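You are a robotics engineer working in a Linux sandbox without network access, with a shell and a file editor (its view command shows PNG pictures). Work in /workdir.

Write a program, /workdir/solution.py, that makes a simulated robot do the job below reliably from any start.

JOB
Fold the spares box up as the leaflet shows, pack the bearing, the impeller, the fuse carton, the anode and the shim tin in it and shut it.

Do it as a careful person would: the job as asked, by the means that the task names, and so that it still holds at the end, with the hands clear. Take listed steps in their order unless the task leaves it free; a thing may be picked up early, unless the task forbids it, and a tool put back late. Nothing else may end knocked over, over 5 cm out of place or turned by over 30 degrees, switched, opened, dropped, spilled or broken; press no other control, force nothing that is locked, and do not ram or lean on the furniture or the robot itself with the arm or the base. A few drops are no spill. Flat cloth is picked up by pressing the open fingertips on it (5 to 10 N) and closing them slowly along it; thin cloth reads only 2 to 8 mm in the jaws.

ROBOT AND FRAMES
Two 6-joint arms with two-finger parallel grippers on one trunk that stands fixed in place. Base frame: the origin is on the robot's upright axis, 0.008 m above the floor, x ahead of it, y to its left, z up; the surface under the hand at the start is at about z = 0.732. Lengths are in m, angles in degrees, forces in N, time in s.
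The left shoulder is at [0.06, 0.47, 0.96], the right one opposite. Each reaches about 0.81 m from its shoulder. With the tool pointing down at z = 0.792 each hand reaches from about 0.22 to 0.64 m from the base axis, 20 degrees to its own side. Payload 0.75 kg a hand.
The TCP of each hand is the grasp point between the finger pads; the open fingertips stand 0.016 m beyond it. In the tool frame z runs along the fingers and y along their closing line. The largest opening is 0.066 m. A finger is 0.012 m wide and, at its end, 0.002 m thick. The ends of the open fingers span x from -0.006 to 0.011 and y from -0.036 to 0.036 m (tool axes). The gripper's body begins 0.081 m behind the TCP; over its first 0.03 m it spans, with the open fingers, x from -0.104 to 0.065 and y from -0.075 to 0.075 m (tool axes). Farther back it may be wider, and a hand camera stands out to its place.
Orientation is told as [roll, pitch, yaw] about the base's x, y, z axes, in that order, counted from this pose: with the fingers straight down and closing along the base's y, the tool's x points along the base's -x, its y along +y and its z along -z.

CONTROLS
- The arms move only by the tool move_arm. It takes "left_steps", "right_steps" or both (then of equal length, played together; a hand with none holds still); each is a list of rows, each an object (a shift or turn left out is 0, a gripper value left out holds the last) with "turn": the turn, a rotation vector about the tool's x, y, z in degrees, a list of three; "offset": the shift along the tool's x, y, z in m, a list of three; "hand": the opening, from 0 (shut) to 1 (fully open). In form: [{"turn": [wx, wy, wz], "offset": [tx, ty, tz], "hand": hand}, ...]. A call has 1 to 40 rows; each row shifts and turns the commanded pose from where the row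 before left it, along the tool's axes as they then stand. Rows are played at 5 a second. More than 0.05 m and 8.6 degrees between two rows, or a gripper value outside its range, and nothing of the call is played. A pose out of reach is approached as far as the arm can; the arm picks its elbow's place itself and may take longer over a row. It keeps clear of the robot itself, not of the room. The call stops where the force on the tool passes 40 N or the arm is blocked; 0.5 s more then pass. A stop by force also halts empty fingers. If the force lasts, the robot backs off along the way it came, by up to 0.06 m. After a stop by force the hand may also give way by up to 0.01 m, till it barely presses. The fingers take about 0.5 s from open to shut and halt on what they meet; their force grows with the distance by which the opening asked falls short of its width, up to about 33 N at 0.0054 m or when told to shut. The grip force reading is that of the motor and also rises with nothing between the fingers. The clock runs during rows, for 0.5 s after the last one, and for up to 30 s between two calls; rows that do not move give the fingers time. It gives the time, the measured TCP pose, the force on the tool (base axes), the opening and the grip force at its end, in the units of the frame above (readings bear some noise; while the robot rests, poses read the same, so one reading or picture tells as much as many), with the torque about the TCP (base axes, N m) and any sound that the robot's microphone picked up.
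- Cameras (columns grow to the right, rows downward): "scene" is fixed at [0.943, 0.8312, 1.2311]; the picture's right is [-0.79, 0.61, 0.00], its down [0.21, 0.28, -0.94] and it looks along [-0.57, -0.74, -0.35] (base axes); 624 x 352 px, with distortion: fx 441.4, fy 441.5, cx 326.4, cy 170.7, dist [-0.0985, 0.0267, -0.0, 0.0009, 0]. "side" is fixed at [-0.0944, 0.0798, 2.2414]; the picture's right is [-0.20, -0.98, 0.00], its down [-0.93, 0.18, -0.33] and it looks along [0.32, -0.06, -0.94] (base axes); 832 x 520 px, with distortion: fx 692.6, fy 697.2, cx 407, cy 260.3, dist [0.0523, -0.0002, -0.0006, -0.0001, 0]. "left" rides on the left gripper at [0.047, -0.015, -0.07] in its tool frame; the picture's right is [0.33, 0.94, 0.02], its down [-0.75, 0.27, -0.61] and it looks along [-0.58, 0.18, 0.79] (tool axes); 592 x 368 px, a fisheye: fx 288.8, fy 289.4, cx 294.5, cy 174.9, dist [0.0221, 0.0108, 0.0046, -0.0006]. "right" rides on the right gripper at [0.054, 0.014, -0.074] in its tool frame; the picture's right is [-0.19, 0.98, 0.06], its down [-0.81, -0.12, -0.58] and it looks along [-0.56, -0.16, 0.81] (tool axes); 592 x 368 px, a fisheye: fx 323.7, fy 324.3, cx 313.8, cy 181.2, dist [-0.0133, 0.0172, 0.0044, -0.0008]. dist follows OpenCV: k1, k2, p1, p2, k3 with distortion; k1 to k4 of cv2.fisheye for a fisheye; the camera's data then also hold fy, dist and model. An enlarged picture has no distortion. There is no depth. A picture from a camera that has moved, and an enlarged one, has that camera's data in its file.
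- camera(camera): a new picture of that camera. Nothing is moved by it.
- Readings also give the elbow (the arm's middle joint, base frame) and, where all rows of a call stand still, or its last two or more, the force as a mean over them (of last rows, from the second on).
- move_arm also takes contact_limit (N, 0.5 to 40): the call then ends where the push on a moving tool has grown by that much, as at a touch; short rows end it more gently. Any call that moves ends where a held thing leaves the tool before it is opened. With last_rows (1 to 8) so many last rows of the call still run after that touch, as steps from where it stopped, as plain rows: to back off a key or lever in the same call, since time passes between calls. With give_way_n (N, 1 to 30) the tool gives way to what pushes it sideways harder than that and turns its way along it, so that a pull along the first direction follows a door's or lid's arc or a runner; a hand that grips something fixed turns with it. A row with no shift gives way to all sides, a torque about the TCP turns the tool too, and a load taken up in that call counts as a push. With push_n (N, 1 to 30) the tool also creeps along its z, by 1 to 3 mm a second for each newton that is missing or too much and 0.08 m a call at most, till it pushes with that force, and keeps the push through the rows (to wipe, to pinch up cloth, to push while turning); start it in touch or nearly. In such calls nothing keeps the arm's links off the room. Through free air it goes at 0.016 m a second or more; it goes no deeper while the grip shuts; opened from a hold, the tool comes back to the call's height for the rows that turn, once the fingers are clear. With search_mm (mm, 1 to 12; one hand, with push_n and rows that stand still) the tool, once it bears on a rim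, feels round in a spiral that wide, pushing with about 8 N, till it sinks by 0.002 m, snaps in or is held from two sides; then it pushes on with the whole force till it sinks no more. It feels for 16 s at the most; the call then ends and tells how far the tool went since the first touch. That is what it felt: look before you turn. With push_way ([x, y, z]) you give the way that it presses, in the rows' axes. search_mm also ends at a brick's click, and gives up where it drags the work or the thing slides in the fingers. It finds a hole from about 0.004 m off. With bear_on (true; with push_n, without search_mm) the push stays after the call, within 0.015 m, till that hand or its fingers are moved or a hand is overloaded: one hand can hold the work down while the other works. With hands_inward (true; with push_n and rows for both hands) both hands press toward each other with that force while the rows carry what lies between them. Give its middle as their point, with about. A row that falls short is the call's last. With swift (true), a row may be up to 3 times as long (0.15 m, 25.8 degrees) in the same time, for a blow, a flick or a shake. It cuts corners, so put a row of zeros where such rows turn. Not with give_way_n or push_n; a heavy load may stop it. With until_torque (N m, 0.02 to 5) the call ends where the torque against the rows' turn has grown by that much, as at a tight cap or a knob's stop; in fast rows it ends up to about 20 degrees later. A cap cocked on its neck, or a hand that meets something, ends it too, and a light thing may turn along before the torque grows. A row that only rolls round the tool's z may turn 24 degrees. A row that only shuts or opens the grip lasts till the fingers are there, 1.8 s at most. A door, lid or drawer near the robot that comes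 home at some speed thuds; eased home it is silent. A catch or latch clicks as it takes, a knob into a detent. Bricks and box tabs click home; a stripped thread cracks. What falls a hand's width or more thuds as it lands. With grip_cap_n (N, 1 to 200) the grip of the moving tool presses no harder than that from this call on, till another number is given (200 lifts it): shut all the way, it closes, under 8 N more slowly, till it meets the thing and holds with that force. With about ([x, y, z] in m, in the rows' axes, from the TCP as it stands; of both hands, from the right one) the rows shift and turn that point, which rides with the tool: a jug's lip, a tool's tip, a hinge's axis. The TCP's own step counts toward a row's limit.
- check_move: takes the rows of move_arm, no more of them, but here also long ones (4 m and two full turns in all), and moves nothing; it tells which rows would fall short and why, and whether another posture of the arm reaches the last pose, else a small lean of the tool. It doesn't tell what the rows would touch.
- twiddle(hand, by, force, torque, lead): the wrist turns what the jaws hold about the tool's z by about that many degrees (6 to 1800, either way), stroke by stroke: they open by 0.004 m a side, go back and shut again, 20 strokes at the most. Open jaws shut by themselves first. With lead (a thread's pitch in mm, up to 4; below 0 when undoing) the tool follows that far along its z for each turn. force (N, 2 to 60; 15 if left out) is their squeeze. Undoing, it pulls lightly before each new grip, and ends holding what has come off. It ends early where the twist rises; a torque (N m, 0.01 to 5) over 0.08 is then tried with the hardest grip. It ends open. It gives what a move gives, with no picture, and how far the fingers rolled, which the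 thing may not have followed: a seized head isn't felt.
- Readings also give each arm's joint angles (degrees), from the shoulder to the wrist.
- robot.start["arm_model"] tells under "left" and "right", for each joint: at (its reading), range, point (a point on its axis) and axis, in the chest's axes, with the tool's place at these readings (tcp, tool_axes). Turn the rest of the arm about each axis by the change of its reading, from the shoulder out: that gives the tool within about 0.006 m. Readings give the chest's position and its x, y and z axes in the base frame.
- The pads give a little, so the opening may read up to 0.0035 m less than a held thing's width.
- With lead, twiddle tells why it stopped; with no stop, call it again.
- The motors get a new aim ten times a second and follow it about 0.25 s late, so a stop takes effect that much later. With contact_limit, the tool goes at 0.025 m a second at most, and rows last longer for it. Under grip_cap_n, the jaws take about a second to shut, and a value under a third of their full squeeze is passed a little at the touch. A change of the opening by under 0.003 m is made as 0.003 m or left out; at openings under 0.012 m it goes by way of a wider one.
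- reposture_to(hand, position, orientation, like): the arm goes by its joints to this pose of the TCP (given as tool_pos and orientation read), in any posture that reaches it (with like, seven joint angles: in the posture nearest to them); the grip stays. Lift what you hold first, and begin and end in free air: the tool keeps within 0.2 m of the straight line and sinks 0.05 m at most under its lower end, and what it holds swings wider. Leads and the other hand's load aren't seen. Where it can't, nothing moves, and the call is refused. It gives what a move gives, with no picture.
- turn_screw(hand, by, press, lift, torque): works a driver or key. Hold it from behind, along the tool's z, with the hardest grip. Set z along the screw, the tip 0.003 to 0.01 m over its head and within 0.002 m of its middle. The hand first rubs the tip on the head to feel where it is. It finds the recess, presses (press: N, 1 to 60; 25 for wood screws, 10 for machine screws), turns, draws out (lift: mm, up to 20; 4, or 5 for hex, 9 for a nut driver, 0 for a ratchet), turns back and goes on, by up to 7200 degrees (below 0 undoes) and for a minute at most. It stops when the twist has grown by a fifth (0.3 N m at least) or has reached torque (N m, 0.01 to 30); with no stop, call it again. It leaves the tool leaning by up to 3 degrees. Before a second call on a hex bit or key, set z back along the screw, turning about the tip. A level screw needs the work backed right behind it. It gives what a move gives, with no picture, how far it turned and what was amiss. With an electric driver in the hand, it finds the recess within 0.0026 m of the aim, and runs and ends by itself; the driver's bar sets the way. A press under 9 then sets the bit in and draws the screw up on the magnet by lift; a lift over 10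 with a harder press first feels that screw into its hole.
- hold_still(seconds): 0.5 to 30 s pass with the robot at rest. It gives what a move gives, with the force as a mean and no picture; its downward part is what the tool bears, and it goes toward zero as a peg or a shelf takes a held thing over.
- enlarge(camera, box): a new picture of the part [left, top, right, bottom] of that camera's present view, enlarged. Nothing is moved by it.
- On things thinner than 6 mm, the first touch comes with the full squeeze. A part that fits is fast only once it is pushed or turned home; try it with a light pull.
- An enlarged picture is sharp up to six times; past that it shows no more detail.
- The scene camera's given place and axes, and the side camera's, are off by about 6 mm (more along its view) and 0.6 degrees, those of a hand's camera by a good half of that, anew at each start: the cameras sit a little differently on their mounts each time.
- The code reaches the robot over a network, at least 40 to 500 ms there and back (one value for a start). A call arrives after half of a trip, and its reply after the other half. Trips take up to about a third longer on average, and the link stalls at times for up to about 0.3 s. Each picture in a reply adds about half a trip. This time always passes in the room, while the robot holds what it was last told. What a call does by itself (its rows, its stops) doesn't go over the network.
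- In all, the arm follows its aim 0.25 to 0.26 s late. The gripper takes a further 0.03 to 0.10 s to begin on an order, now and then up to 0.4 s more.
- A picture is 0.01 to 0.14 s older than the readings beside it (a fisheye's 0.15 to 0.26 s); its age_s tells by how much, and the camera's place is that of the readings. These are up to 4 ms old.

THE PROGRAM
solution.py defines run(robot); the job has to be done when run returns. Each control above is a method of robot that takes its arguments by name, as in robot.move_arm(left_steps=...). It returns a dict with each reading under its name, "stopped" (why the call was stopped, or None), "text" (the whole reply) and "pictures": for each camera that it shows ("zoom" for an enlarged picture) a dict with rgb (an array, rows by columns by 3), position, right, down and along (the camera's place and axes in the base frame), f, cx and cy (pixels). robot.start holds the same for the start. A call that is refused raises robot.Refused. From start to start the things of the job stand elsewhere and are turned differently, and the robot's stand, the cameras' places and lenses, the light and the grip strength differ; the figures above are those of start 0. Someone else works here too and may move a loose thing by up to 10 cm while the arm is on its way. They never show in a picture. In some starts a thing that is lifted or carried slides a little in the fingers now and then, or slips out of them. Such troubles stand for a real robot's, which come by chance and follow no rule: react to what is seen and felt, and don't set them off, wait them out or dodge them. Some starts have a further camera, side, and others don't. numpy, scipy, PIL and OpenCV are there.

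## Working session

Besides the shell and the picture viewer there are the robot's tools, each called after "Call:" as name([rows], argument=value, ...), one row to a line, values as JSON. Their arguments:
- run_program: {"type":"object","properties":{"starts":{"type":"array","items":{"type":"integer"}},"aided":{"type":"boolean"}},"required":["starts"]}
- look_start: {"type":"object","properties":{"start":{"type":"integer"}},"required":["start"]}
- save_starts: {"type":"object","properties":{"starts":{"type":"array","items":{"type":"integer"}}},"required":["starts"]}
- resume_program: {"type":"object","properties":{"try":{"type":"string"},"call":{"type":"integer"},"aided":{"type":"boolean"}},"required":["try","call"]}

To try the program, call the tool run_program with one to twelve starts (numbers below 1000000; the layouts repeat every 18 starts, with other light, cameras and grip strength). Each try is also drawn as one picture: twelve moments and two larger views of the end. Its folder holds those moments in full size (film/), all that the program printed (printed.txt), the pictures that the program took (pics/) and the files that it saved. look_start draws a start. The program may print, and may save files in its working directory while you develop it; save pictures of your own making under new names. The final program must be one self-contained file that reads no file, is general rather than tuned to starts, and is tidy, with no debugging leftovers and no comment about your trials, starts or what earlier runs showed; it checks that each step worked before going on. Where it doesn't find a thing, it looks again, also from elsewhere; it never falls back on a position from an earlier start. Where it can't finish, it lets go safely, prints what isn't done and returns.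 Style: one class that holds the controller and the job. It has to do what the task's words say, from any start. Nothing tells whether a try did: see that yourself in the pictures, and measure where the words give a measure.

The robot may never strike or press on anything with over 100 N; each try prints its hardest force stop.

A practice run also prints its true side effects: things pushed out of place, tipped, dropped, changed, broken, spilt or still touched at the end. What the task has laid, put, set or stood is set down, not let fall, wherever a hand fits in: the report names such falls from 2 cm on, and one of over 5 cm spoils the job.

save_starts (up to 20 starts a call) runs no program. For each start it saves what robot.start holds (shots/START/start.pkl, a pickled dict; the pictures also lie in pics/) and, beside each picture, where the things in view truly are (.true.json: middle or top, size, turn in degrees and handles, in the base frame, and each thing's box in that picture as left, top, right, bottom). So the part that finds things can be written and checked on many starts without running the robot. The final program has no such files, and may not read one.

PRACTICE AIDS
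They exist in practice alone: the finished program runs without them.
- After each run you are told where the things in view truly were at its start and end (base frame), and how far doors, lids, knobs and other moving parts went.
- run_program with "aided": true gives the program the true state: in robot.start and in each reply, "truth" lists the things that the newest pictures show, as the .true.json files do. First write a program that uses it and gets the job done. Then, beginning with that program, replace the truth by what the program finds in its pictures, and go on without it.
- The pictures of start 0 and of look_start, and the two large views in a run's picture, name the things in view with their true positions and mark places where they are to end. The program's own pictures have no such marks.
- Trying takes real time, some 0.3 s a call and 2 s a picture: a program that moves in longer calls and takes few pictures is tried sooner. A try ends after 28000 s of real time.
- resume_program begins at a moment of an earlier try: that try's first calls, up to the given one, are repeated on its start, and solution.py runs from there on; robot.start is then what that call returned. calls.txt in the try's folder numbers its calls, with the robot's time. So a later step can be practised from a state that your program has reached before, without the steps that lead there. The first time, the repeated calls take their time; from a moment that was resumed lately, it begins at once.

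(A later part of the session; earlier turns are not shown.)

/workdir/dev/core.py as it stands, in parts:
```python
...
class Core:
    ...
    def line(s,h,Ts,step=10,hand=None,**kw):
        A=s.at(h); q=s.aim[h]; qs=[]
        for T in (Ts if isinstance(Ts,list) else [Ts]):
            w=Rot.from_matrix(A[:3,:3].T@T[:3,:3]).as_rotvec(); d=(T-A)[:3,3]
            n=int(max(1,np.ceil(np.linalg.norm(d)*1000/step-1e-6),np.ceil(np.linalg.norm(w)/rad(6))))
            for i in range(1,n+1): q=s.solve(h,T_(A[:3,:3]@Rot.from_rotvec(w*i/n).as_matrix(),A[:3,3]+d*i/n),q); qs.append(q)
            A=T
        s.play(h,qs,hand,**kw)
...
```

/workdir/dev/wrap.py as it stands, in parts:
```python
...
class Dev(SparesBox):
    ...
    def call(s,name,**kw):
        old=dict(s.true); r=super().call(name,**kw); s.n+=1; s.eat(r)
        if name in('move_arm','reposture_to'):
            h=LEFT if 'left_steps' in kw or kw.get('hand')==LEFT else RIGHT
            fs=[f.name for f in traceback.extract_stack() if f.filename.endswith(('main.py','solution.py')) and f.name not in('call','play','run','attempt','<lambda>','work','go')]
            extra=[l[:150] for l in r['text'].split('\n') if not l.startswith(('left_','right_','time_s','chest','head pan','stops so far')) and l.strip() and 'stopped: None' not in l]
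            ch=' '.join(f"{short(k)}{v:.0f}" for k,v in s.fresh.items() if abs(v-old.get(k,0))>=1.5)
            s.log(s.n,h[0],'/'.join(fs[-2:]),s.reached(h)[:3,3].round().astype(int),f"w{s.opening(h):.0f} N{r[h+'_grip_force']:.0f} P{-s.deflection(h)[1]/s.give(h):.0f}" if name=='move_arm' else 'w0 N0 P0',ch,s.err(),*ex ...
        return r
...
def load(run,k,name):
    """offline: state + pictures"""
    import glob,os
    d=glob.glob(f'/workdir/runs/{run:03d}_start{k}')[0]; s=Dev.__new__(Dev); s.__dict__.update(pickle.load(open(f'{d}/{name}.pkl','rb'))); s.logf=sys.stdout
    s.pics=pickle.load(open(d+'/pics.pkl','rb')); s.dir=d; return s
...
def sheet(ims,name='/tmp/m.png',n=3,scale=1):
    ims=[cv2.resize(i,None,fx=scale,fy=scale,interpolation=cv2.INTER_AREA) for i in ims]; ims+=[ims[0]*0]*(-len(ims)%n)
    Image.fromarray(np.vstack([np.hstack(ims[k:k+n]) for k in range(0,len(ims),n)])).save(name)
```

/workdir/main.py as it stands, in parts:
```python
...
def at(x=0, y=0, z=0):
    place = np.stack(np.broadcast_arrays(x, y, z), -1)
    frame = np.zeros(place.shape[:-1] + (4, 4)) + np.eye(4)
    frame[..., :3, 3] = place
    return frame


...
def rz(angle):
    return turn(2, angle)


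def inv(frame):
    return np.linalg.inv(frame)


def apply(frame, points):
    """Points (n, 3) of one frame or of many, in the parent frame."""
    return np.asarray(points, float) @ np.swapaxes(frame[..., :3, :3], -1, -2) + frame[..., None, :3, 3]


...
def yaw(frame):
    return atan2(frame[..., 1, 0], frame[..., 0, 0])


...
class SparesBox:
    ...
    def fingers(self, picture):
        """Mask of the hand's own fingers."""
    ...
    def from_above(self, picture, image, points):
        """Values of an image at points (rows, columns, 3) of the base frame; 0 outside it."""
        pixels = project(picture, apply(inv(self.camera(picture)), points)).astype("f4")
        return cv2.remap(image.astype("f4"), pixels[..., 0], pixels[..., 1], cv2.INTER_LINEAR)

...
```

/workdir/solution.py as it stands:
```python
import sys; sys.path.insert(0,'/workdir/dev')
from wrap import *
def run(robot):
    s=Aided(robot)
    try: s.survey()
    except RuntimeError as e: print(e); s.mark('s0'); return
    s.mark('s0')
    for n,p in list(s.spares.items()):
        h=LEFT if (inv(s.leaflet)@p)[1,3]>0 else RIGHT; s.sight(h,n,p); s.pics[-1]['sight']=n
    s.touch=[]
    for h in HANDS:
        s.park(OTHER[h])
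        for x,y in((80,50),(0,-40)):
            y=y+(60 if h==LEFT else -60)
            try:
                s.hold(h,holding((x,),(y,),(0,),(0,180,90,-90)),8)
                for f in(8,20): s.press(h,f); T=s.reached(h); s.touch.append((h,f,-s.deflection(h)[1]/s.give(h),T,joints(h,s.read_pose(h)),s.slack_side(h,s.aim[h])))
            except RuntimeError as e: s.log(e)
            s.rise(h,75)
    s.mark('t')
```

Call:
run_program(starts=[1,2,4,5,6,7,10,11,12], aided=true)

```text
start 1: the program ran to its end; ended at 196 s after 73 calls; force stops 0; side effects: none; picture: runs/061_start1/film.png
truly, at the start (base frame, m): spares box middle [0.324, -0.109, 0.738], turned 26.0 degrees; bearing middle [0.451, -0.32, 0.746], turned -23.0 degrees; spares box inside top [0.323, -0.107, 0.739], turned 26.0 degrees; impeller middle [0.601, -0.328, 0.747], turned 121.0 degrees; fuse carton middle [0.415, 0.225, 0.746], turned -125.0 degrees; anode middle [0.569, 0.244, 0.746], turned 123.0 degrees; shim tin middle [0.487, -0.412, 0.746], turned -52.0 degrees; spares box right back ear middle [0.387, 0.039, 0.738], turned to 0.0 degrees (shut 90.0, open 0.0); spares box right lid wing middle [0.333, 0.129, 0.738], turned to 0.0 degrees (shut 90.0, open 0.0); spares box back wall middle [0.278, -0.013, 0.738], turned to -0.0 degrees (shut 90.0, open 0.0); spares box lid middle [0.234, 0.078, 0.738], turned to -0.0 degrees (shut 90.0, open 0.0); spares box right side middle [0.433, -0.056, 0.738], turned to 0.0 degrees (shut 90.0, open 0.0); spares box lid flap middle [0.192, 0.165, 0.738], turned to 0.0 degrees (shut 90.0, open 0.0); spares box left lid wing middle [0.133, 0.032, 0.738], turned to 0.0 degrees (shut 90.0, open 0.0); spares box inner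 wall middle [0.394, -0.254, 0.738], turned to -0.0 degrees (shut 90.0, open 0.0); spares box left back ear middle [0.169, -0.066, 0.738], turned to 0.0 degrees (shut 90.0, open 0.0)
truly, at the end (base frame, m): spares box middle [0.324, -0.109, 0.738], turned 26.0 degrees; bearing middle [0.451, -0.32, 0.746], turned -23.0 degrees; spares box inside top [0.323, -0.107, 0.739], turned 26.0 degrees; impeller middle [0.601, -0.328, 0.747], turned 121.0 degrees; fuse carton middle [0.415, 0.225, 0.746], turned -125.0 degrees; anode middle [0.569, 0.244, 0.746], turned 123.0 degrees; shim tin middle [0.487, -0.412, 0.746], turned -52.0 degrees; spares box inner wall middle [0.394, -0.254, 0.738], turned to -0.0 degrees (shut 90.0, open 0.0); spares box wall top middle [0.382, -0.23, 0.738], turned to -0.0 degrees (shut 90.0, open 0.0); spares box left front ear middle [0.262, -0.258, 0.738], turned to -0.0 degrees (shut 90.0, open 0.0); spares box front wall middle [0.37, -0.205, 0.738], turned to -0.0 degrees (shut 90.0, open 0.0); spares box right front ear middle [0.48, -0.153, 0.738], turned to -0.0 degrees (shut 90.0, open 0.0); spares box lid flap middle [0.192, 0.165, 0.738], turned to 0.0 degrees (shut 90.0, open 0.0); spares box right lid wing middle [0.333, 0.129, 0.738], turned to 0.0 degrees (shut 90.0, open 0.0); spares box left side middle [0.215, -0.162, 0.738], turned to 0.0 degrees (shut 90.0, open 0.0); spares box lid middle [0.234, 0.078, 0.738], turned to -0.0 degrees (shut 90.0, open 0.0)
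truly, parts that move: spares box right back ear turns from 90 (shut) to 0 (open) degrees: 0 at the start, 0 to 0 on the way, 0 at the end; spares box right lid wing turns from 90 (shut) to 0 (open) degrees: 0 at the start, 0 to 0 on the way, 0 at the end; spares box back wall turns from 90 (shut) to 0 (open) degrees: -0 at the start, -0 to -0 on the way, -0 at the end; spares box lid turns from 90 (shut) to 0 (open) degrees: -0 at the start, -0 to -0 on the way, -0 at the end; spares box right side turns from 90 (shut) to 0 (open) degrees: 0 at the start, 0 to 0 on the way, 0 at the end; spares box lid flap turns from 90 (shut) to 0 (open) degrees: 0 at the start, 0 to 0 on the way, 0 at the end; spares box left lid wing turns from 90 (shut) to 0 (open) degrees: 0 at the start, 0 to 0 on the way, 0 at the end; spares box inner wall turns from 90 (shut) to 0 (open) degrees: -0 at the start, -0 to -0 on the way, -0 at the end
stopped in row 4 (right hand): the arm was blocked (forearm on something outside); the commanded pose is now the measured one

start 2: the program ran to its end; ended at 340 s after 119 calls; force stops 0; side effects: none; picture: runs/061_start2/film.png
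truly, at the start (base frame, m): spares box middle [0.394, -0.063, 0.74], turned 30.0 degrees; bearing middle [0.489, 0.363, 0.749], turned 147.0 degrees; spares box inside top [0.393, -0.061, 0.741], turned 30.0 degrees; impeller middle [0.22, 0.459, 0.749], turned 40.0 degrees; fuse carton middle [0.537, -0.313, 0.748], turned -31.0 degrees; anode middle [0.707, -0.218, 0.748], turned -60.0 degrees; shim tin middle [0.672, -0.361, 0.748], turned 136.0 degrees; spares box lid middle [0.291, 0.117, 0.74], turned to 0.0 degrees (shut 90.0, open 0.0); spares box left front ear middle [0.342, -0.216, 0.74], turned to -0.0 degrees (shut 90.0, open 0.0); spares box left side middle [0.289, -0.123, 0.74], turned to 0.0 degrees (shut 90.0, open 0.0); spares box left lid wing middle [0.193, 0.065, 0.74], turned to 0.0 degrees (shut 90.0, open 0.0); spares box lid flap middle [0.244, 0.201, 0.74], turned to 0.0 degrees (shut 90.0, open 0.0); spares box back wall middle [0.341, 0.03, 0.74], turned to -0.0 degrees (shut 90.0, open 0.0); spares box right lid wing middle [0.386, 0.175, 0.74], turned to 0.0 degrees (shut 90.0, open 0.0); spares box left back ear middle [0.236, -0.031, 0.74], turned to 0.0 degrees (shut 90.0, open 0.0); spares box front wall middle [0.446, -0.155, 0.74], turned to -0.0 degrees (shut 90.0, open 0.0)
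truly, at the end (base frame, m): spares box middle [0.394, -0.063, 0.74], turned 29.0 degrees; bearing middle [0.489, 0.363, 0.749], turned 147.0 degrees; spares box inside top [0.393, -0.062, 0.741], turned 29.0 degrees; impeller middle [0.22, 0.459, 0.749], turned 40.0 degrees; fuse carton middle [0.537, -0.313, 0.748], turned -31.0 degrees; anode middle [0.707, -0.218, 0.748], turned -60.0 degrees; shim tin middle [0.672, -0.361, 0.748], turned 136.0 degrees; spares box front wall middle [0.446, -0.156, 0.74], turned to 0.0 degrees (shut 90.0, open 0.0); spares box wall top middle [0.46, -0.18, 0.74], turned to 0.1 degrees (shut 90.0, open 0.0); spares box inner wall middle [0.473, -0.204, 0.74], turned to 0.0 degrees (shut 90.0, open 0.0); spares box right front ear middle [0.552, -0.097, 0.74], turned to 0.0 degrees (shut 90.0, open 0.0); spares box left front ear middle [0.341, -0.216, 0.74], turned to 0.5 degrees (shut 90.0, open 0.0); spares box right side middle [0.499, -0.003, 0.74], turned to 0.0 degrees (shut 90.0, open 0.0); spares box left side middle [0.288, -0.123, 0.74], turned to 0.0 degrees (shut 90.0, open 0.0); spares box back wall middle [0.342, 0.029, 0.74], turned to -0.0 degrees (shut 90.0, open 0.0); spares box right back ear middle [0.447, 0.088, 0.74], turned to 0.0 degrees (shut 90.0, open 0.0)
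truly, parts that move: spares box lid turns from 90 (shut) to 0 (open) degrees: 0 at the start, 0 to 0 on the way, -0 at the end; spares box left front ear turns from 90 (shut) to 0 (open) degrees: -0 at the start, -0 to 0.5 on the way, 0.5 at the end; spares box left side turns from 90 (shut) to 0 (open) degrees: 0 at the start, 0 to 0 on the way, 0 at the end; spares box left lid wing turns from 90 (shut) to 0 (open) degrees: 0 at the start, 0 to 0 on the way, -0 at the end; spares box lid flap turns from 90 (shut) to 0 (open) degrees: 0 at the start, 0 to 0 on the way, -0 at the end; spares box back wall turns from 90 (shut) to 0 (open) degrees: -0 at the start, -0 to -0 on the way, -0 at the end; spares box right lid wing turns from 90 (shut) to 0 (open) degrees: 0 at the start, 0 to 0 on the way, 0 at the end; spares box left back ear turns from 90 (shut) to 0 (open) degrees: 0 at the start, 0 to 0 on the way, 0 at the end

start 4: the program ran to its end; ended at 221 s after 73 calls; force stops 0; side effects: none; picture: runs/061_start4/film.png
truly, at the start (base frame, m): spares box middle [0.326, -0.085, 0.736], turned 2.0 degrees; bearing middle [0.323, -0.407, 0.744], turned 136.0 degrees; spares box inside top [0.325, -0.083, 0.737], turned 2.0 degrees; impeller middle [0.4, -0.387, 0.745], turned 66.0 degrees; fuse carton middle [0.491, -0.452, 0.744], turned -120.0 degrees; anode middle [0.455, 0.272, 0.744], turned -22.0 degrees; shim tin middle [0.552, 0.154, 0.744], turned -145.0 degrees; spares box back wall middle [0.321, 0.022, 0.736], turned to -0.0 degrees (shut 90.0, open 0.0); spares box lid middle [0.317, 0.122, 0.736], turned to 0.0 degrees (shut 90.0, open 0.0); spares box inner wall middle [0.333, -0.246, 0.736], turned to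 -0.0 degrees (shut 90.0, open 0.0); spares box right back ear middle [0.442, 0.026, 0.736], turned to 0.0 degrees (shut 90.0, open 0.0); spares box right lid wing middle [0.427, 0.13, 0.736], turned to 0.0 degrees (shut 90.0, open 0.0); spares box wall top middle [0.331, -0.219, 0.736], turned to -0.0 degrees (shut 90.0, open 0.0); spares box right front ear middle [0.451, -0.187, 0.736], turned to -0.0 degrees (shut 90.0, open 0.0); spares box left back ear middle [0.2, 0.016, 0.736], turned to 0.0 degrees (shut 90.0, open 0.0); spares box left lid wing middle [0.206, 0.121, 0.736], turned to 0.0 degrees (shut 90.0, open 0.0)
truly, at the end (base frame, m): spares box middle [0.326, -0.085, 0.736], turned 2.0 degrees; bearing middle [0.323, -0.407, 0.744], turned 136.0 degrees; spares box inside top [0.325, -0.083, 0.737], turned 2.0 degrees; impeller middle [0.4, -0.387, 0.745], turned 66.0 degrees; fuse carton middle [0.491, -0.452, 0.744], turned -120.0 degrees; anode middle [0.455, 0.272, 0.744], turned -22.0 degrees; shim tin middle [0.552, 0.154, 0.744], turned -145.0 degrees; spares box lid flap middle [0.312, 0.219, 0.736], turned to 0.0 degrees (shut 90.0, open 0.0); spares box inner wall middle [0.333, -0.246, 0.736], turned to -0.0 degrees (shut 90.0, open 0.0); spares box lid middle [0.317, 0.122, 0.736], turned to 0.0 degrees (shut 90.0, open 0.0); spares box wall top middle [0.331, -0.219, 0.736], turned to -0.0 degrees (shut 90.0, open 0.0); spares box left lid wing middle [0.206, 0.121, 0.736], turned to 0.0 degrees (shut 90.0, open 0.0); spares box right lid wing middle [0.427, 0.13, 0.736], turned to 0.0 degrees (shut 90.0, open 0.0); spares box front wall middle [0.33, -0.191, 0.736], turned to -0.0 degrees (shut 90.0, open 0.0); spares box right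 front ear middle [0.451, -0.187, 0.736], turned to -0.0 degrees (shut 90.0, open 0.0)
truly, parts that move: spares box back wall turns from 90 (shut) to 0 (open) degrees: -0 at the start, -0 to -0 on the way, -0 at the end; spares box lid turns from 90 (shut) to 0 (open) degrees: 0 at the start, 0 to 0 on the way, 0 at the end; spares box inner wall turns from 90 (shut) to 0 (open) degrees: -0 at the start, -0 to -0 on the way, -0 at the end; spares box right back ear turns from 90 (shut) to 0 (open) degrees: 0 at the start, 0 to 0 on the way, 0 at the end; spares box right lid wing turns from 90 (shut) to 0 (open) degrees: 0 at the start, 0 to 0 on the way, 0 at the end; spares box wall top turns from 90 (shut) to 0 (open) degrees: -0 at the start, -0 to -0 on the way, -0 at the end; spares box right front ear turns from 90 (shut) to 0 (open) degrees: -0 at the start, -0 to -0 on the way, -0 at the end; spares box left back ear turns from 90 (shut) to 0 (open) degrees: 0 at the start, 0 to 0 on the way, 0 at the end
stopped in row 3 (right hand): the arm was blocked (hand on something outside); the commanded pose is now the measured one

start 5: the program ran to its end; ended at 212 s after 73 calls; force stops 1, the hardest at 44 N; side effects: none; picture: runs/061_start5/film.png
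truly, at the start (base frame, m): spares box middle [0.363, -0.234, 0.747], turned 7.0 degrees; bearing middle [0.649, -0.389, 0.756], turned 46.0 degrees; spares box inside top [0.363, -0.232, 0.749], turned 7.0 degrees; impeller middle [0.48, 0.186, 0.756], turned -111.0 degrees; fuse carton middle [0.401, 0.303, 0.756], turned 103.0 degrees; anode middle [0.519, -0.41, 0.755], turned -55.0 degrees; shim tin middle [0.447, -0.488, 0.756], turned 22.0 degrees; spares box lid middle [0.338, -0.028, 0.747], turned to 0.0 degrees (shut 90.0, open 0.0); spares box lid flap middle [0.326, 0.068, 0.747], turned to 0.0 degrees (shut 90.0, open 0.0); spares box left lid wing middle [0.227, -0.039, 0.747], turned to 0.0 degrees (shut 90.0, open 0.0); spares box back wall middle [0.35, -0.128, 0.747], turned to -0.0 degrees (shut 90.0, open 0.0); spares box right lid wing middle [0.447, -0.011, 0.747], turned to 0.0 degrees (shut 90.0, open 0.0); spares box left back ear middle [0.23, -0.144, 0.747], turned to 0.0 degrees (shut 90.0, open 0.0); spares box inner wall middle [0.383, -0.394, 0.747], turned to -0.0 degrees (shut 90.0, open 0.0); spares box right back ear middle [0.47, -0.114, 0.747], turned to 0.0 degrees (shut 90.0, open 0.0); spares box wall top middle [0.38, -0.367, 0.747], turned to -0.0 degrees (shut 90.0, open 0.0)
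truly, at the end (base frame, m): spares box middle [0.363, -0.234, 0.747], turned 7.0 degrees; bearing middle [0.649, -0.389, 0.756], turned 46.0 degrees; spares box inside top [0.363, -0.232, 0.749], turned 7.0 degrees; impeller middle [0.48, 0.186, 0.756], turned -111.0 degrees; fuse carton middle [0.401, 0.303, 0.756], turned 103.0 degrees; anode middle [0.519, -0.41, 0.755], turned -55.0 degrees; shim tin middle [0.447, -0.488, 0.756], turned 22.0 degrees; spares box inner wall middle [0.383, -0.394, 0.747], turned to -0.0 degrees (shut 90.0, open 0.0); spares box wall top middle [0.38, -0.367, 0.747], turned to -0.0 degrees (shut 90.0, open 0.0); spares box front wall middle [0.376, -0.339, 0.747], turned to -0.0 degrees (shut 90.0, open 0.0); spares box left front ear middle [0.256, -0.355, 0.747], turned to -0.0 degrees (shut 90.0, open 0.0); spares box right front ear middle [0.497, -0.325, 0.747], turned to -0.0 degrees (shut 90.0, open 0.0); spares box left side middle [0.243, -0.249, 0.747], turned to 0.0 degrees (shut 90.0, open 0.0); spares box right side middle [0.483, -0.219, 0.747], turned to 0.0 degrees (shut 90.0, open 0.0); spares box lid flap middle [0.326, 0.068, 0.747], turned to 0.0 degrees (shut 90.0, open 0.0); spares box back wall middle [0.35, -0.128, 0.747], turned to -0.0 degrees (shut 90.0, open 0.0)
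truly, parts that move: spares box lid turns from 90 (shut) to 0 (open) degrees: 0 at the start, 0 to 0 on the way, 0 at the end; spares box lid flap turns from 90 (shut) to 0 (open) degrees: 0 at the start, 0 to 0 on the way, 0 at the end; spares box left lid wing turns from 90 (shut) to 0 (open) degrees: 0 at the start, 0 to 0 on the way, 0 at the end; spares box back wall turns from 90 (shut) to 0 (open) degrees: -0 at the start, -0 to -0 on the way, -0 at the end; spares box right lid wing turns from 90 (shut) to 0 (open) degrees: 0 at the start, 0 to 0 on the way, 0 at the end; spares box left back ear turns from 90 (shut) to 0 (open) degrees: 0 at the start, 0 to 0 on the way, 0 at the end; spares box inner wall turns from 90 (shut) to 0 (open) degrees: -0 at the start, -0 to -0 on the way, -0 at the end; spares box right back ear turns from 90 (shut) to 0 (open) degrees: 0 at the start, 0 to 0 on the way, 0 at the end
stopped in row 3 (right hand): the force on the tool passed its limit at 44 N (the readings are from after the stop); the commanded pose is now the measured one

start 6: the program ran to its end; ended at 220 s after 70 calls; force stops 1, the hardest at 40 N; side effects: none; picture: runs/061_start6/film.png
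truly, at the start (base frame, m): spares box middle [0.365, -0.108, 0.75], turned 14.0 degrees; bearing middle [0.356, -0.343, 0.759], turned -179.0 degrees; spares box inside top [0.364, -0.106, 0.751], turned 14.0 degrees; impeller middle [0.464, 0.384, 0.759], turned -5.0 degrees; fuse carton middle [0.505, -0.292, 0.758], turned 50.0 degrees; anode middle [0.504, -0.368, 0.758], turned -78.0 degrees; shim tin middle [0.583, 0.241, 0.759], turned 171.0 degrees; spares box lid middle [0.315, 0.093, 0.75], turned to 0.0 degrees (shut 90.0, open 0.0); spares box back wall middle [0.339, -0.005, 0.75], turned to -0.0 degrees (shut 90.0, open 0.0); spares box right lid wing middle [0.422, 0.123, 0.75], turned to 0.0 degrees (shut 90.0, open 0.0); spares box lid flap middle [0.292, 0.187, 0.75], turned to 0.0 degrees (shut 90.0, open 0.0); spares box right back ear middle [0.457, 0.024, 0.75], turned to 0.0 degrees (shut 90.0, open 0.0); spares box left lid wing middle [0.207, 0.07, 0.75], turned to 0.0 degrees (shut 90.0, open 0.0); spares box left back ear middle [0.222, -0.034, 0.75], turned to 0.0 degrees (shut 90.0, open 0.0); spares box left side middle [0.247, -0.137, 0.75], turned to 0.0 degrees (shut 90.0, open 0.0); spares box left front ear middle [0.273, -0.241, 0.75], turned to -0.0 degrees (shut 90.0, open 0.0)
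truly, at the end (base frame, m): spares box middle [0.365, -0.108, 0.75], turned 14.0 degrees; bearing middle [0.356, -0.343, 0.759], turned -179.0 degrees; spares box inside top [0.364, -0.106, 0.751], turned 14.0 degrees; impeller middle [0.464, 0.384, 0.759], turned -5.0 degrees; fuse carton middle [0.505, -0.292, 0.758], turned 50.0 degrees; anode middle [0.504, -0.368, 0.758], turned -78.0 degrees; shim tin middle [0.583, 0.241, 0.759], turned 171.0 degrees; spares box inner wall middle [0.403, -0.265, 0.75], turned to -0.0 degrees (shut 90.0, open 0.0); spares box wall top middle [0.397, -0.238, 0.75], turned to -0.0 degrees (shut 90.0, open 0.0); spares box front wall middle [0.39, -0.211, 0.75], turned to -0.0 degrees (shut 90.0, open 0.0); spares box left front ear middle [0.273, -0.241, 0.75], turned to -0.0 degrees (shut 90.0, open 0.0); spares box lid flap middle [0.292, 0.187, 0.75], turned to 0.0 degrees (shut 90.0, open 0.0); spares box right front ear middle [0.508, -0.183, 0.75], turned to -0.0 degrees (shut 90.0, open 0.0); spares box right lid wing middle [0.422, 0.123, 0.75], turned to 0.0 degrees (shut 90.0, open 0.0); spares box lid middle [0.315, 0.093, 0.75], turned to 0.0 degrees (shut 90.0, open 0.0); spares box left side middle [0.247, -0.137, 0.75], turned to 0.0 degrees (shut 90.0, open 0.0)
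truly, parts that move: spares box lid turns from 90 (shut) to 0 (open) degrees: 0 at the start, 0 to 0 on the way, 0 at the end; spares box back wall turns from 90 (shut) to 0 (open) degrees: -0 at the start, -0 to -0 on the way, -0 at the end; spares box right lid wing turns from 90 (shut) to 0 (open) degrees: 0 at the start, 0 to 0 on the way, 0 at the end; spares box lid flap turns from 90 (shut) to 0 (open) degrees: 0 at the start, 0 to 0 on the way, 0 at the end; spares box right back ear turns from 90 (shut) to 0 (open) degrees: 0 at the start, 0 to 0 on the way, 0 at the end; spares box left lid wing turns from 90 (shut) to 0 (open) degrees: 0 at the start, 0 to 0 on the way, 0 at the end; spares box left back ear turns from 90 (shut) to 0 (open) degrees: 0 at the start, 0 to 0 on the way, 0 at the end; spares box left side turns from 90 (shut) to 0 (open) degrees: 0 at the start, 0 to 0 on the way, 0 at the end
stopped in row 20 (right hand): the force on the tool passed its limit at 40 N (the readings are from after the stop); the commanded pose is now the measured one

start 7: the program ran to its end; ended at 216 s after 72 calls; force stops 1, the hardest at 53 N; side effects: none; picture: runs/061_start7/film.png
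truly, at the start (base frame, m): spares box middle [0.342, -0.163, 0.741], turned 1.0 degrees; bearing middle [0.292, 0.259, 0.75], turned -64.0 degrees; spares box inside top [0.342, -0.161, 0.742], turned 1.0 degrees; impeller middle [0.545, 0.281, 0.75], turned -51.0 degrees; fuse carton middle [0.301, -0.493, 0.749], turned -4.0 degrees; anode middle [0.406, -0.549, 0.749], turned -177.0 degrees; shim tin middle [0.391, -0.405, 0.749], turned 110.0 degrees; spares box lid middle [0.337, 0.044, 0.741], turned to 0.0 degrees (shut 90.0, open 0.0); spares box back wall middle [0.339, -0.057, 0.741], turned to -0.0 degrees (shut 90.0, open 0.0); spares box right lid wing middle [0.448, 0.05, 0.741], turned to 0.0 degrees (shut 90.0, open 0.0); spares box right back ear middle [0.46, -0.054, 0.741], turned to 0.0 degrees (shut 90.0, open 0.0); spares box lid flap middle [0.334, 0.141, 0.741], turned to 0.0 degrees (shut 90.0, open 0.0); spares box left lid wing middle [0.226, 0.045, 0.741], turned to 0.0 degrees (shut 90.0, open 0.0); spares box left back ear middle [0.218, -0.06, 0.741], turned to 0.0 degrees (shut 90.0, open 0.0); spares box inner wall middle [0.346, -0.324, 0.741], turned to -0.0 degrees (shut 90.0, open 0.0); spares box right side middle [0.463, -0.16, 0.741], turned to 0.0 degrees (shut 90.0, open 0.0)
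truly, at the end (base frame, m): spares box middle [0.342, -0.163, 0.741], turned 1.0 degrees; bearing middle [0.292, 0.259, 0.75], turned -64.0 degrees; spares box inside top [0.342, -0.161, 0.742], turned 1.0 degrees; impeller middle [0.545, 0.281, 0.75], turned -51.0 degrees; fuse carton middle [0.301, -0.493, 0.749], turned -4.0 degrees; anode middle [0.406, -0.549, 0.749], turned -177.0 degrees; shim tin middle [0.391, -0.405, 0.749], turned 110.0 degrees; spares box inner wall middle [0.346, -0.324, 0.741], turned to -0.0 degrees (shut 90.0, open 0.0); spares box wall top middle [0.346, -0.297, 0.741], turned to -0.0 degrees (shut 90.0, open 0.0); spares box left front ear middle [0.224, -0.273, 0.741], turned to -0.0 degrees (shut 90.0, open 0.0); spares box front wall middle [0.345, -0.269, 0.741], turned to -0.0 degrees (shut 90.0, open 0.0); spares box lid flap middle [0.334, 0.141, 0.741], turned to 0.0 degrees (shut 90.0, open 0.0); spares box right front ear middle [0.466, -0.267, 0.741], turned to -0.0 degrees (shut 90.0, open 0.0)
truly, parts that move: spares box lid turns from 90 (shut) to 0 (open) degrees: 0 at the start, 0 to 0 on the way, 0 at the end; spares box back wall turns from 90 (shut) to 0 (open) degrees: -0 at the start, -0 to -0 on the way, -0 at the end; spares box right lid wing turns from 90 (shut) to 0 (open) degrees: 0 at the start, 0 to 0 on the way, 0 at the end; spares box right back ear turns from 90 (shut) to 0 (open) degrees: 0 at the start, 0 to 0 on the way, 0 at the end; spares box lid flap turns from 90 (shut) to 0 (open) degrees: 0 at the start, 0 to 0 on the way, 0 at the end; spares box left lid wing turns from 90 (shut) to 0 (open) degrees: 0 at the start, 0 to 0 on the way, 0 at the end; spares box left back ear turns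 from 90 (shut) to 0 (open) degrees: 0 at the start, 0 to 0 on the way, 0 at the end; spares box inner wall turns from 90 (shut) to 0 (open) degrees: -0 at the start, -0 to -0 on the way, -0 at the end
stopped in row 3 (right hand): the force on the tool passed its limit at 53 N (the readings are from after the stop); the commanded pose is now the measured one

start 10: the program ran to its end; ended at 205 s after 73 calls; force stops 1, the hardest at 53 N; side effects: none; picture: runs/061_start10/film.png
truly, at the start (base frame, m): spares box middle [0.302, -0.155, 0.732], turned 4.0 degrees; bearing middle [0.495, -0.4, 0.741], turned 20.0 degrees; spares box inside top [0.302, -0.153, 0.734], turned 4.0 degrees; impeller middle [0.422, 0.303, 0.741], turned -161.0 degrees; fuse carton middle [0.36, -0.386, 0.741], turned -127.0 degrees; anode middle [0.257, -0.447, 0.74], turned -30.0 degrees; shim tin middle [0.408, 0.204, 0.741], turned 11.0 degrees; spares box inner wall middle [0.314, -0.316, 0.732], turned to -0.0 degrees (shut 90.0, open 0.0); spares box wall top middle [0.312, -0.288, 0.732], turned to -0.0 degrees (shut 90.0, open 0.0); spares box front wall middle [0.31, -0.261, 0.732], turned to -0.0 degrees (shut 90.0, open 0.0); spares box right front ear middle [0.43, -0.253, 0.732], turned to -0.0 degrees (shut 90.0, open 0.0); spares box left front ear middle [0.189, -0.271, 0.732], turned to -0.0 degrees (shut 90.0, open 0.0); spares box lid middle [0.286, 0.052, 0.732], turned to 0.0 degrees (shut 90.0, open 0.0); spares box back wall middle [0.294, -0.049, 0.732], turned to -0.0 degrees (shut 90.0, open 0.0); spares box right side middle [0.423, -0.145, 0.732], turned to 0.0 degrees (shut 90.0, open 0.0); spares box right lid wing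 middle [0.396, 0.064, 0.732], turned to 0.0 degrees (shut 90.0, open 0.0)
truly, at the end (base frame, m): spares box middle [0.302, -0.155, 0.732], turned 4.0 degrees; bearing middle [0.495, -0.4, 0.741], turned 20.0 degrees; spares box inside top [0.302, -0.153, 0.734], turned 4.0 degrees; impeller middle [0.422, 0.303, 0.741], turned -161.0 degrees; fuse carton middle [0.36, -0.386, 0.741], turned -127.0 degrees; anode middle [0.257, -0.447, 0.74], turned -30.0 degrees; shim tin middle [0.408, 0.204, 0.741], turned 11.0 degrees; spares box inner wall middle [0.314, -0.316, 0.732], turned to -0.0 degrees (shut 90.0, open 0.0); spares box wall top middle [0.312, -0.288, 0.732], turned to -0.0 degrees (shut 90.0, open 0.0); spares box front wall middle [0.31, -0.261, 0.732], turned to -0.0 degrees (shut 90.0, open 0.0); spares box right front ear middle [0.43, -0.253, 0.732], turned to -0.0 degrees (shut 90.0, open 0.0); spares box left front ear middle [0.189, -0.271, 0.732], turned to -0.0 degrees (shut 90.0, open 0.0); spares box lid flap middle [0.279, 0.148, 0.732], turned to 0.0 degrees (shut 90.0, open 0.0); spares box right side middle [0.423, -0.145, 0.732], turned to 0.0 degrees (shut 90.0, open 0.0); spares box left side middle [0.181, -0.164, 0.732], turned to 0.0 degrees (shut 90.0, open 0.0)
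truly, parts that move: spares box inner wall turns from 90 (shut) to 0 (open) degrees: -0 at the start, -0 to -0 on the way, -0 at the end; spares box wall top turns from 90 (shut) to 0 (open) degrees: -0 at the start, -0 to -0 on the way, -0 at the end; spares box front wall turns from 90 (shut) to 0 (open) degrees: -0 at the start, -0 to -0 on the way, -0 at the end; spares box right front ear turns from 90 (shut) to 0 (open) degrees: -0 at the start, -0 to -0 on the way, -0 at the end; spares box left front ear turns from 90 (shut) to 0 (open) degrees: -0 at the start, -0 to -0 on the way, -0 at the end; spares box lid turns from 90 (shut) to 0 (open) degrees: 0 at the start, 0 to 0 on the way, 0 at the end; spares box back wall turns from 90 (shut) to 0 (open) degrees: -0 at the start, -0 to -0 on the way, -0 at the end; spares box right side turns from 90 (shut) to 0 (open) degrees: 0 at the start, 0 to 0 on the way, 0 at the end
stopped in row 3 (right hand): the force on the tool passed its limit at 53 N (the readings are from after the stop); the commanded pose is now the measured one

start 11: the program ran to its end; ended at 195 s after 73 calls; force stops 0; side effects: none; picture: runs/061_start11/film.png
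truly, at the start (base frame, m): spares box middle [0.341, -0.138, 0.744], turned 10.0 degrees; bearing middle [0.654, -0.41, 0.753], turned 45.0 degrees; spares box inside top [0.341, -0.137, 0.746], turned 10.0 degrees; impeller middle [0.564, 0.27, 0.753], turned 116.0 degrees; fuse carton middle [0.423, -0.412, 0.753], turned 103.0 degrees; anode middle [0.417, 0.25, 0.752], turned -15.0 degrees; shim tin middle [0.582, -0.545, 0.753], turned 35.0 degrees; spares box lid middle [0.304, 0.066, 0.744], turned to 0.0 degrees (shut 90.0, open 0.0); spares box right lid wing middle [0.413, 0.089, 0.744], turned to 0.0 degrees (shut 90.0, open 0.0); spares box back wall middle [0.322, -0.034, 0.744], turned to -0.0 degrees (shut 90.0, open 0.0); spares box right back ear middle [0.442, -0.013, 0.744], turned to 0.0 degrees (shut 90.0, open 0.0); spares box lid flap middle [0.287, 0.161, 0.744], turned to 0.0 degrees (shut 90.0, open 0.0); spares box left lid wing middle [0.195, 0.049, 0.744], turned to 0.0 degrees (shut 90.0, open 0.0); spares box inner wall middle [0.37, -0.297, 0.744], turned to -0.0 degrees (shut 90.0, open 0.0); spares box wall top middle [0.365, -0.27, 0.744], turned to -0.0 degrees (shut 90.0, open 0.0); spares box front wall middle [0.36, -0.243, 0.744], turned to -0.0 degrees (shut 90.0, open 0.0)
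truly, at the end (base frame, m): spares box middle [0.341, -0.138, 0.744], turned 10.0 degrees; bearing middle [0.654, -0.41, 0.753], turned 45.0 degrees; spares box inside top [0.341, -0.137, 0.746], turned 10.0 degrees; impeller middle [0.564, 0.27, 0.753], turned 116.0 degrees; fuse carton middle [0.423, -0.412, 0.753], turned 103.0 degrees; anode middle [0.417, 0.25, 0.752], turned -15.0 degrees; shim tin middle [0.582, -0.545, 0.753], turned 35.0 degrees; spares box inner wall middle [0.37, -0.297, 0.744], turned to -0.0 degrees (shut 90.0, open 0.0); spares box wall top middle [0.365, -0.27, 0.744], turned to -0.0 degrees (shut 90.0, open 0.0); spares box left front ear middle [0.241, -0.266, 0.744], turned to -0.0 degrees (shut 90.0, open 0.0); spares box front wall middle [0.36, -0.243, 0.744], turned to -0.0 degrees (shut 90.0, open 0.0); spares box lid flap middle [0.287, 0.161, 0.744], turned to 0.0 degrees (shut 90.0, open 0.0); spares box right front ear middle [0.48, -0.222, 0.744], turned to -0.0 degrees (shut 90.0, open 0.0); spares box left side middle [0.222, -0.16, 0.744], turned to 0.0 degrees (shut 90.0, open 0.0); spares box right lid wing middle [0.413, 0.089, 0.744], turned to 0.0 degrees (shut 90.0, open 0.0); spares box lid middle [0.304, 0.066, 0.744], turned to 0.0 degrees (shut 90.0, open 0.0)
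truly, parts that move: spares box lid turns from 90 (shut) to 0 (open) degrees: 0 at the start, 0 to 0 on the way, 0 at the end; spares box right lid wing turns from 90 (shut) to 0 (open) degrees: 0 at the start, 0 to 0 on the way, 0 at the end; spares box back wall turns from 90 (shut) to 0 (open) degrees: -0 at the start, -0 to -0 on the way, -0 at the end; spares box right back ear turns from 90 (shut) to 0 (open) degrees: 0 at the start, 0 to 0 on the way, 0 at the end; spares box lid flap turns from 90 (shut) to 0 (open) degrees: 0 at the start, 0 to 0 on the way, 0 at the end; spares box left lid wing turns from 90 (shut) to 0 (open) degrees: 0 at the start, 0 to 0 on the way, 0 at the end; spares box inner wall turns from 90 (shut) to 0 (open) degrees: -0 at the start, -0 to -0 on the way, -0 at the end; spares box wall top turns from 90 (shut) to 0 (open) degrees: -0 at the start, -0 to -0 on the way, -0 at the end
stopped in row 3 (right hand): the arm was blocked; the commanded pose is now the measured one

start 12: the program ran to its end; ended at 288 s after 126 calls; force stops 1, the hardest at 40 N; side effects: none; picture: runs/061_start12/film.png
truly, at the start (base frame, m): spares box middle [0.375, -0.067, 0.737], turned 35.0 degrees; bearing middle [0.269, 0.279, 0.746], turned 174.0 degrees; spares box inside top [0.374, -0.065, 0.739], turned 35.0 degrees; impeller middle [0.691, -0.23, 0.746], turned -138.0 degrees; fuse carton middle [0.577, -0.217, 0.746], turned 177.0 degrees; anode middle [0.439, 0.371, 0.745], turned -158.0 degrees; shim tin middle [0.531, -0.34, 0.746], turned -15.0 degrees; spares box right lid wing middle [0.344, 0.169, 0.737], turned to 0.0 degrees (shut 90.0, open 0.0); spares box right back ear middle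 [0.413, 0.089, 0.737], turned to 0.0 degrees (shut 90.0, open 0.0); spares box lid middle [0.255, 0.103, 0.737], turned to 0.0 degrees (shut 90.0, open 0.0); spares box back wall middle [0.314, 0.02, 0.737], turned to -0.0 degrees (shut 90.0, open 0.0); spares box lid flap middle [0.2, 0.182, 0.737], turned to 0.0 degrees (shut 90.0, open 0.0); spares box right side middle [0.474, 0.003, 0.737], turned to 0.0 degrees (shut 90.0, open 0.0); spares box left front ear middle [0.337, -0.224, 0.737], turned to -0.0 degrees (shut 90.0, open 0.0); spares box left lid wing middle [0.163, 0.042, 0.737], turned to 0.0 degrees (shut 90.0, open 0.0); spares box front wall middle [0.436, -0.154, 0.737], turned to -0.0 degrees (shut 90.0, open 0.0)
truly, at the end (base frame, m): spares box middle [0.374, -0.068, 0.738], turned 35.0 degrees; bearing middle [0.269, 0.279, 0.746], turned 174.0 degrees; spares box inside top [0.373, -0.066, 0.739], turned 35.0 degrees; impeller middle [0.691, -0.23, 0.746], turned -138.0 degrees; fuse carton middle [0.577, -0.217, 0.746], turned 177.0 degrees; anode middle [0.439, 0.371, 0.745], turned -158.0 degrees; shim tin middle [0.531, -0.34, 0.746], turned -15.0 degrees; spares box front wall middle [0.435, -0.155, 0.738], turned to -0.0 degrees (shut 90.0, open 0.0); spares box wall top middle [0.451, -0.177, 0.738], turned to 0.0 degrees (shut 90.0, open 0.0); spares box inner wall middle [0.467, -0.2, 0.738], turned to 0.0 degrees (shut 90.0, open 0.0); spares box right front ear middle [0.535, -0.086, 0.738], turned to 0.0 degrees (shut 90.0, open 0.0); spares box left front ear middle [0.337, -0.225, 0.738], turned to 0.0 degrees (shut 90.0, open 0.0); spares box right side middle [0.474, 0.002, 0.738], turned to 0.0 degrees (shut 90.0, open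 0.0); spares box left side middle [0.275, -0.137, 0.738], turned to 0.0 degrees (shut 90.0, open 0.0); spares box back wall middle [0.313, 0.02, 0.738], turned to 0.0 degrees (shut 90.0, open 0.0); spares box right back ear middle [0.413, 0.088, 0.738], turned to 0.0 degrees (shut 90.0, open 0.0)
truly, parts that move: spares box right lid wing turns from 90 (shut) to 0 (open) degrees: 0 at the start, 0 to 0 on the way, 0 at the end; spares box right back ear turns from 90 (shut) to 0 (open) degrees: 0 at the start, 0 to 0 on the way, 0 at the end; spares box lid turns from 90 (shut) to 0 (open) degrees: 0 at the start, 0 to 0 on the way, -0 at the end; spares box back wall turns from 90 (shut) to 0 (open) degrees: -0 at the start, -0 to -0 on the way, 0 at the end; spares box lid flap turns from 90 (shut) to 0 (open) degrees: 0 at the start, 0 to 0 on the way, -0 at the end; spares box right side turns from 90 (shut) to 0 (open) degrees: 0 at the start, 0 to 0 on the way, 0 at the end; spares box left front ear turns from 90 (shut) to 0 (open) degrees: -0 at the start, -0 to -0 on the way, 0 at the end; spares box left lid wing turns from 90 (shut) to 0 (open) degrees: 0 at the start, 0 to 0 on the way, -0 at the end
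```

```bash
cd /workdir && for k in 1 4 5 6 7 10 11 12; do grep -h -B1 "stopped" runs/061_start$k/log.txt | cut -c1-70 | tr '\n' '|'; echo; done; ls runs/061_start7/film; python3 - <<'E'
import sys; sys.path.insert(0,'/workdir/dev')
from wrap import *
import glob
ims=[]
for k in (1,5,6,7):
    f=sorted(glob.glob(f'/workdir/runs/061_start{k}/film/*'))
    ims+=[cv2.resize(np.array(Image.open(x).convert('RGB')),(800,480)) for x in f[-1:]]
sheet(ims,n=2)
E
```

```text
71 r view/travel [-113 -348  167] w66 N0 P1  @-3,6,-2,1 right joints a|73 r view/travel [ -75 -358  176] w66 N0 P60  @-3,6,-2,1 right joints |
72 r travel/anchor [   9 -484  185] w0 N0 P0  @-3,2,-3,-0 the right wr|73 r view/travel [   9 -483  185] w66 N0 P214  @-3,2,-3,-0 right joint|
72 r travel/anchor [ -33 -287  171] w0 N0 P0  @-1,-2,-5,-0|73 r view/travel [ -22 -285  172] w66 N0 P98  @-1,-2,-5,-0 right joint|
69 l park/travel [ 58 515 260] w66 N0 P5  @2,5,-1,1 left joints allow |70 r view/travel [ -16 -357  192] w66 N0 P44  @2,5,-1,1 right joints a|
70 r view/travel [ -96 -386  206] w66 N0 P8  @-6,-4,-1,-1 right joints|72 r view/travel [ -81 -394  201] w66 N0 P104  @-6,-4,-1,-1 right join|
72 r travel/anchor [  -7 -334  174] w0 N0 P0  @4,-1,-3,-0|73 r view/travel [   3 -330  175] w66 N0 P97  @4,-1,-3,-0 right joints|
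71 r view/travel [-110 -367  171] w66 N0 P6  @-5,2,0,-1 right joints a|73 r view/travel [-101 -367  172] w66 N0 P106  @-5,2,0,-1 right joints|
105 l press [-2 19  7] w66 N0 P8  @-2,-8,-1,-1 left joints allow a tur|106 l press [-1 21  4] w66 N0 P21  @-2,-8,-1,-1 left joints allow a tu|stopped in row 1 (left hand): the force on the tool passed its limit a|
00_0s.png
01_15s.png
02_37s.png
03_54s.png
04_65s.png
05_80s.png
06_100s.png
07_123s.png
08_141s.png
09_160s.png
10_196s.png
11_216s.png
```

View /workdir/runs/061_start7/film.png

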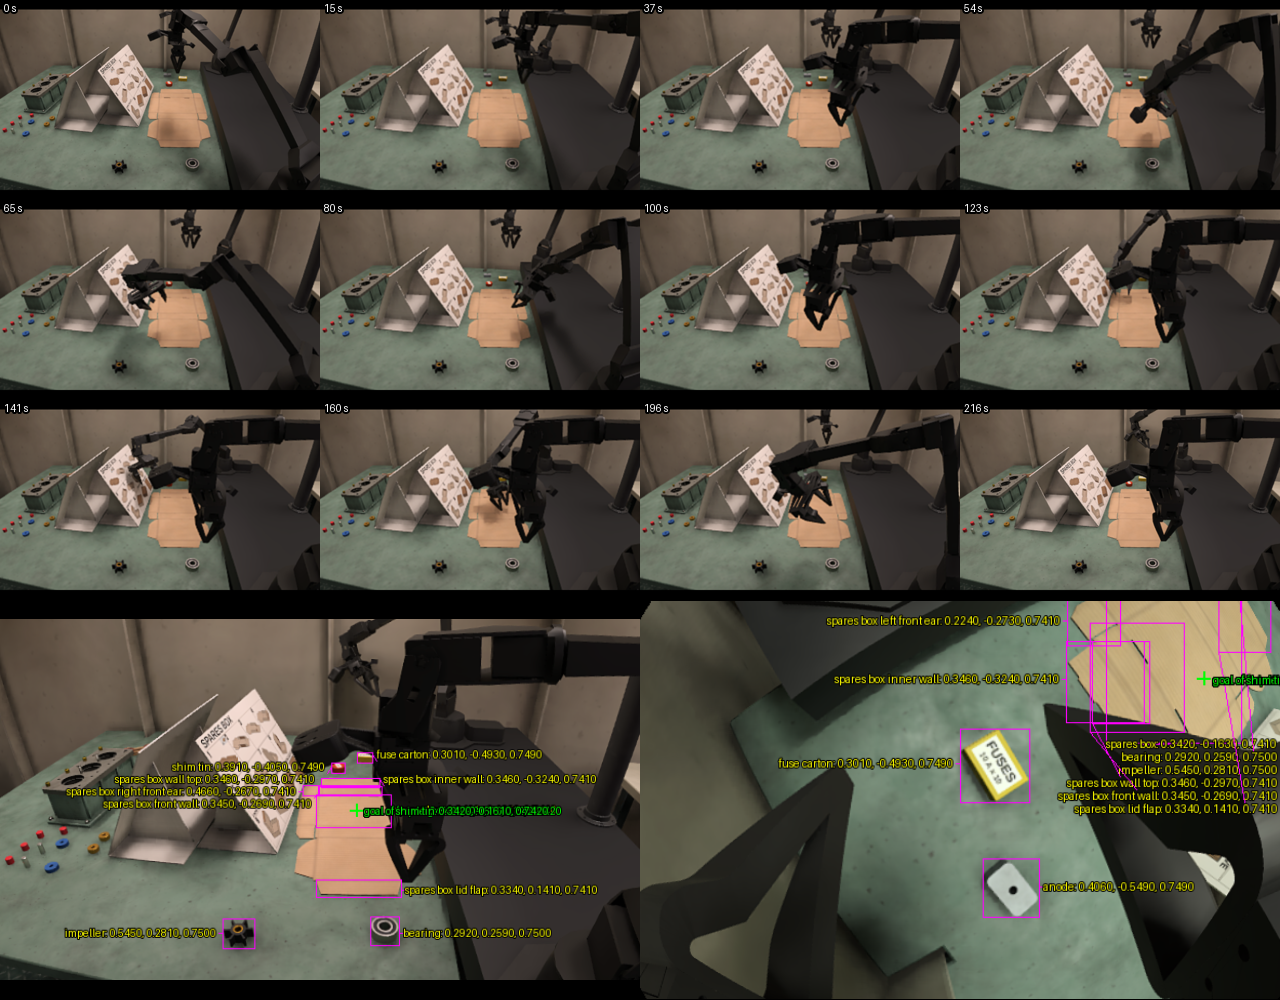

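```bash
cd /workdir; sed -i "s/('left_','right_','time_s'/('left_','right_','left joints','right joints','time_s'/" dev/wrap.py; cat >> dev/wrap.py <<'E'
SURV={0:60,3:60,8:60,9:60,**{k:61 for k in(1,2,4,5,6,7,10,11,12)}}
def surv(k):
    s=load(SURV[k],k,'s0'); s.all=s.pics; s.pics=[p for p in s.pics if p['n']<=s.n]; return s
E
cat > /tmp/a.py <<'E'
import sys; sys.path.insert(0,'/workdir/dev')
from wrap import *
import warnings; warnings.simplefilter('ignore')
ims=[]
for k in (0,1,2,4,5,7,8,9,12):
    s=surv(k); X,Y=np.mgrid[300:-420:-2,650:-650:-2]; G=apply(s.leaflet,np.stack([X,Y,0*X],-1))
    A=[]
    for p in s.pics:
        m=s.from_above(p,~s.fingers(p),G)>.99; a=s.from_above(p,p['rgb'],G); a[~m]=np.nan; A.append(a)
    A=np.sort(np.array(A),0); n=(~np.isnan(A)).sum(0); im=np.nan_to_num(np.take_along_axis(A,(n//2)[None].clip(0,len(A)-1),0)[0]).astype('u1').copy()
    for y in range(-600,601,100): cv2.line(im,((650-y)//2,0),((650-y)//2,10),(255,255,0))
    for y in(-400,-500): cv2.line(im,((650-y)//2,0),((650-y)//2,360),(0,0,255))
    for x in range(-400,301,100): cv2.line(im,(640,(300-x)//2),(650,(300-x)//2),(255,255,0))
    cv2.putText(im,str(k),(5,30),0,.8,(255,255,0),2); ims.append(im)
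    t=s.tt['leaflet']; F=at(*1000*np.array(t['centre']))@rz(t['yaw']+90)@at(-96.5); e=inv(F)@s.leaflet; print(k,F[:2,3].round(),round(yaw(F)),e[:2,3].round(),round(yaw(e)),'box',(inv(F)@s.box)[:2,3].round(),round(yaw(inv(F)@s.box)))
sheet(ims,n=3)
E
python3 /tmp/a.py
```

```text
0 [ 505. -181.] -6 [ -5. -14.] -1 box [-179.  -85.] 5
1 [526. -70.] 9 [ 3. -1.] -1 box [-201.  -12.] 16
2 [580.  58.] 36 [-4. -1.] 0 box [-225.   11.] -7
4 [ 489. -138.] -3 [ 2. -8.] 0 box [-162.   43.] 5
5 [ 526. -125.] 6 [0. 3.] 0 box [-172.  -89.] 1
7 [ 500. -169.] -4 [5. 6.] 0 box [-152.    0.] 6
8 [ 446. -227.] -11 [-3. -7.] 0 box [-207.   43.] 7
9 [ 548. -108.] 14 [ -4. -10.] -1 box [-165.   43.] 6
12 [567.  19.] 35 [ 1. 10.] 1 box [-205.   48.] 1
```

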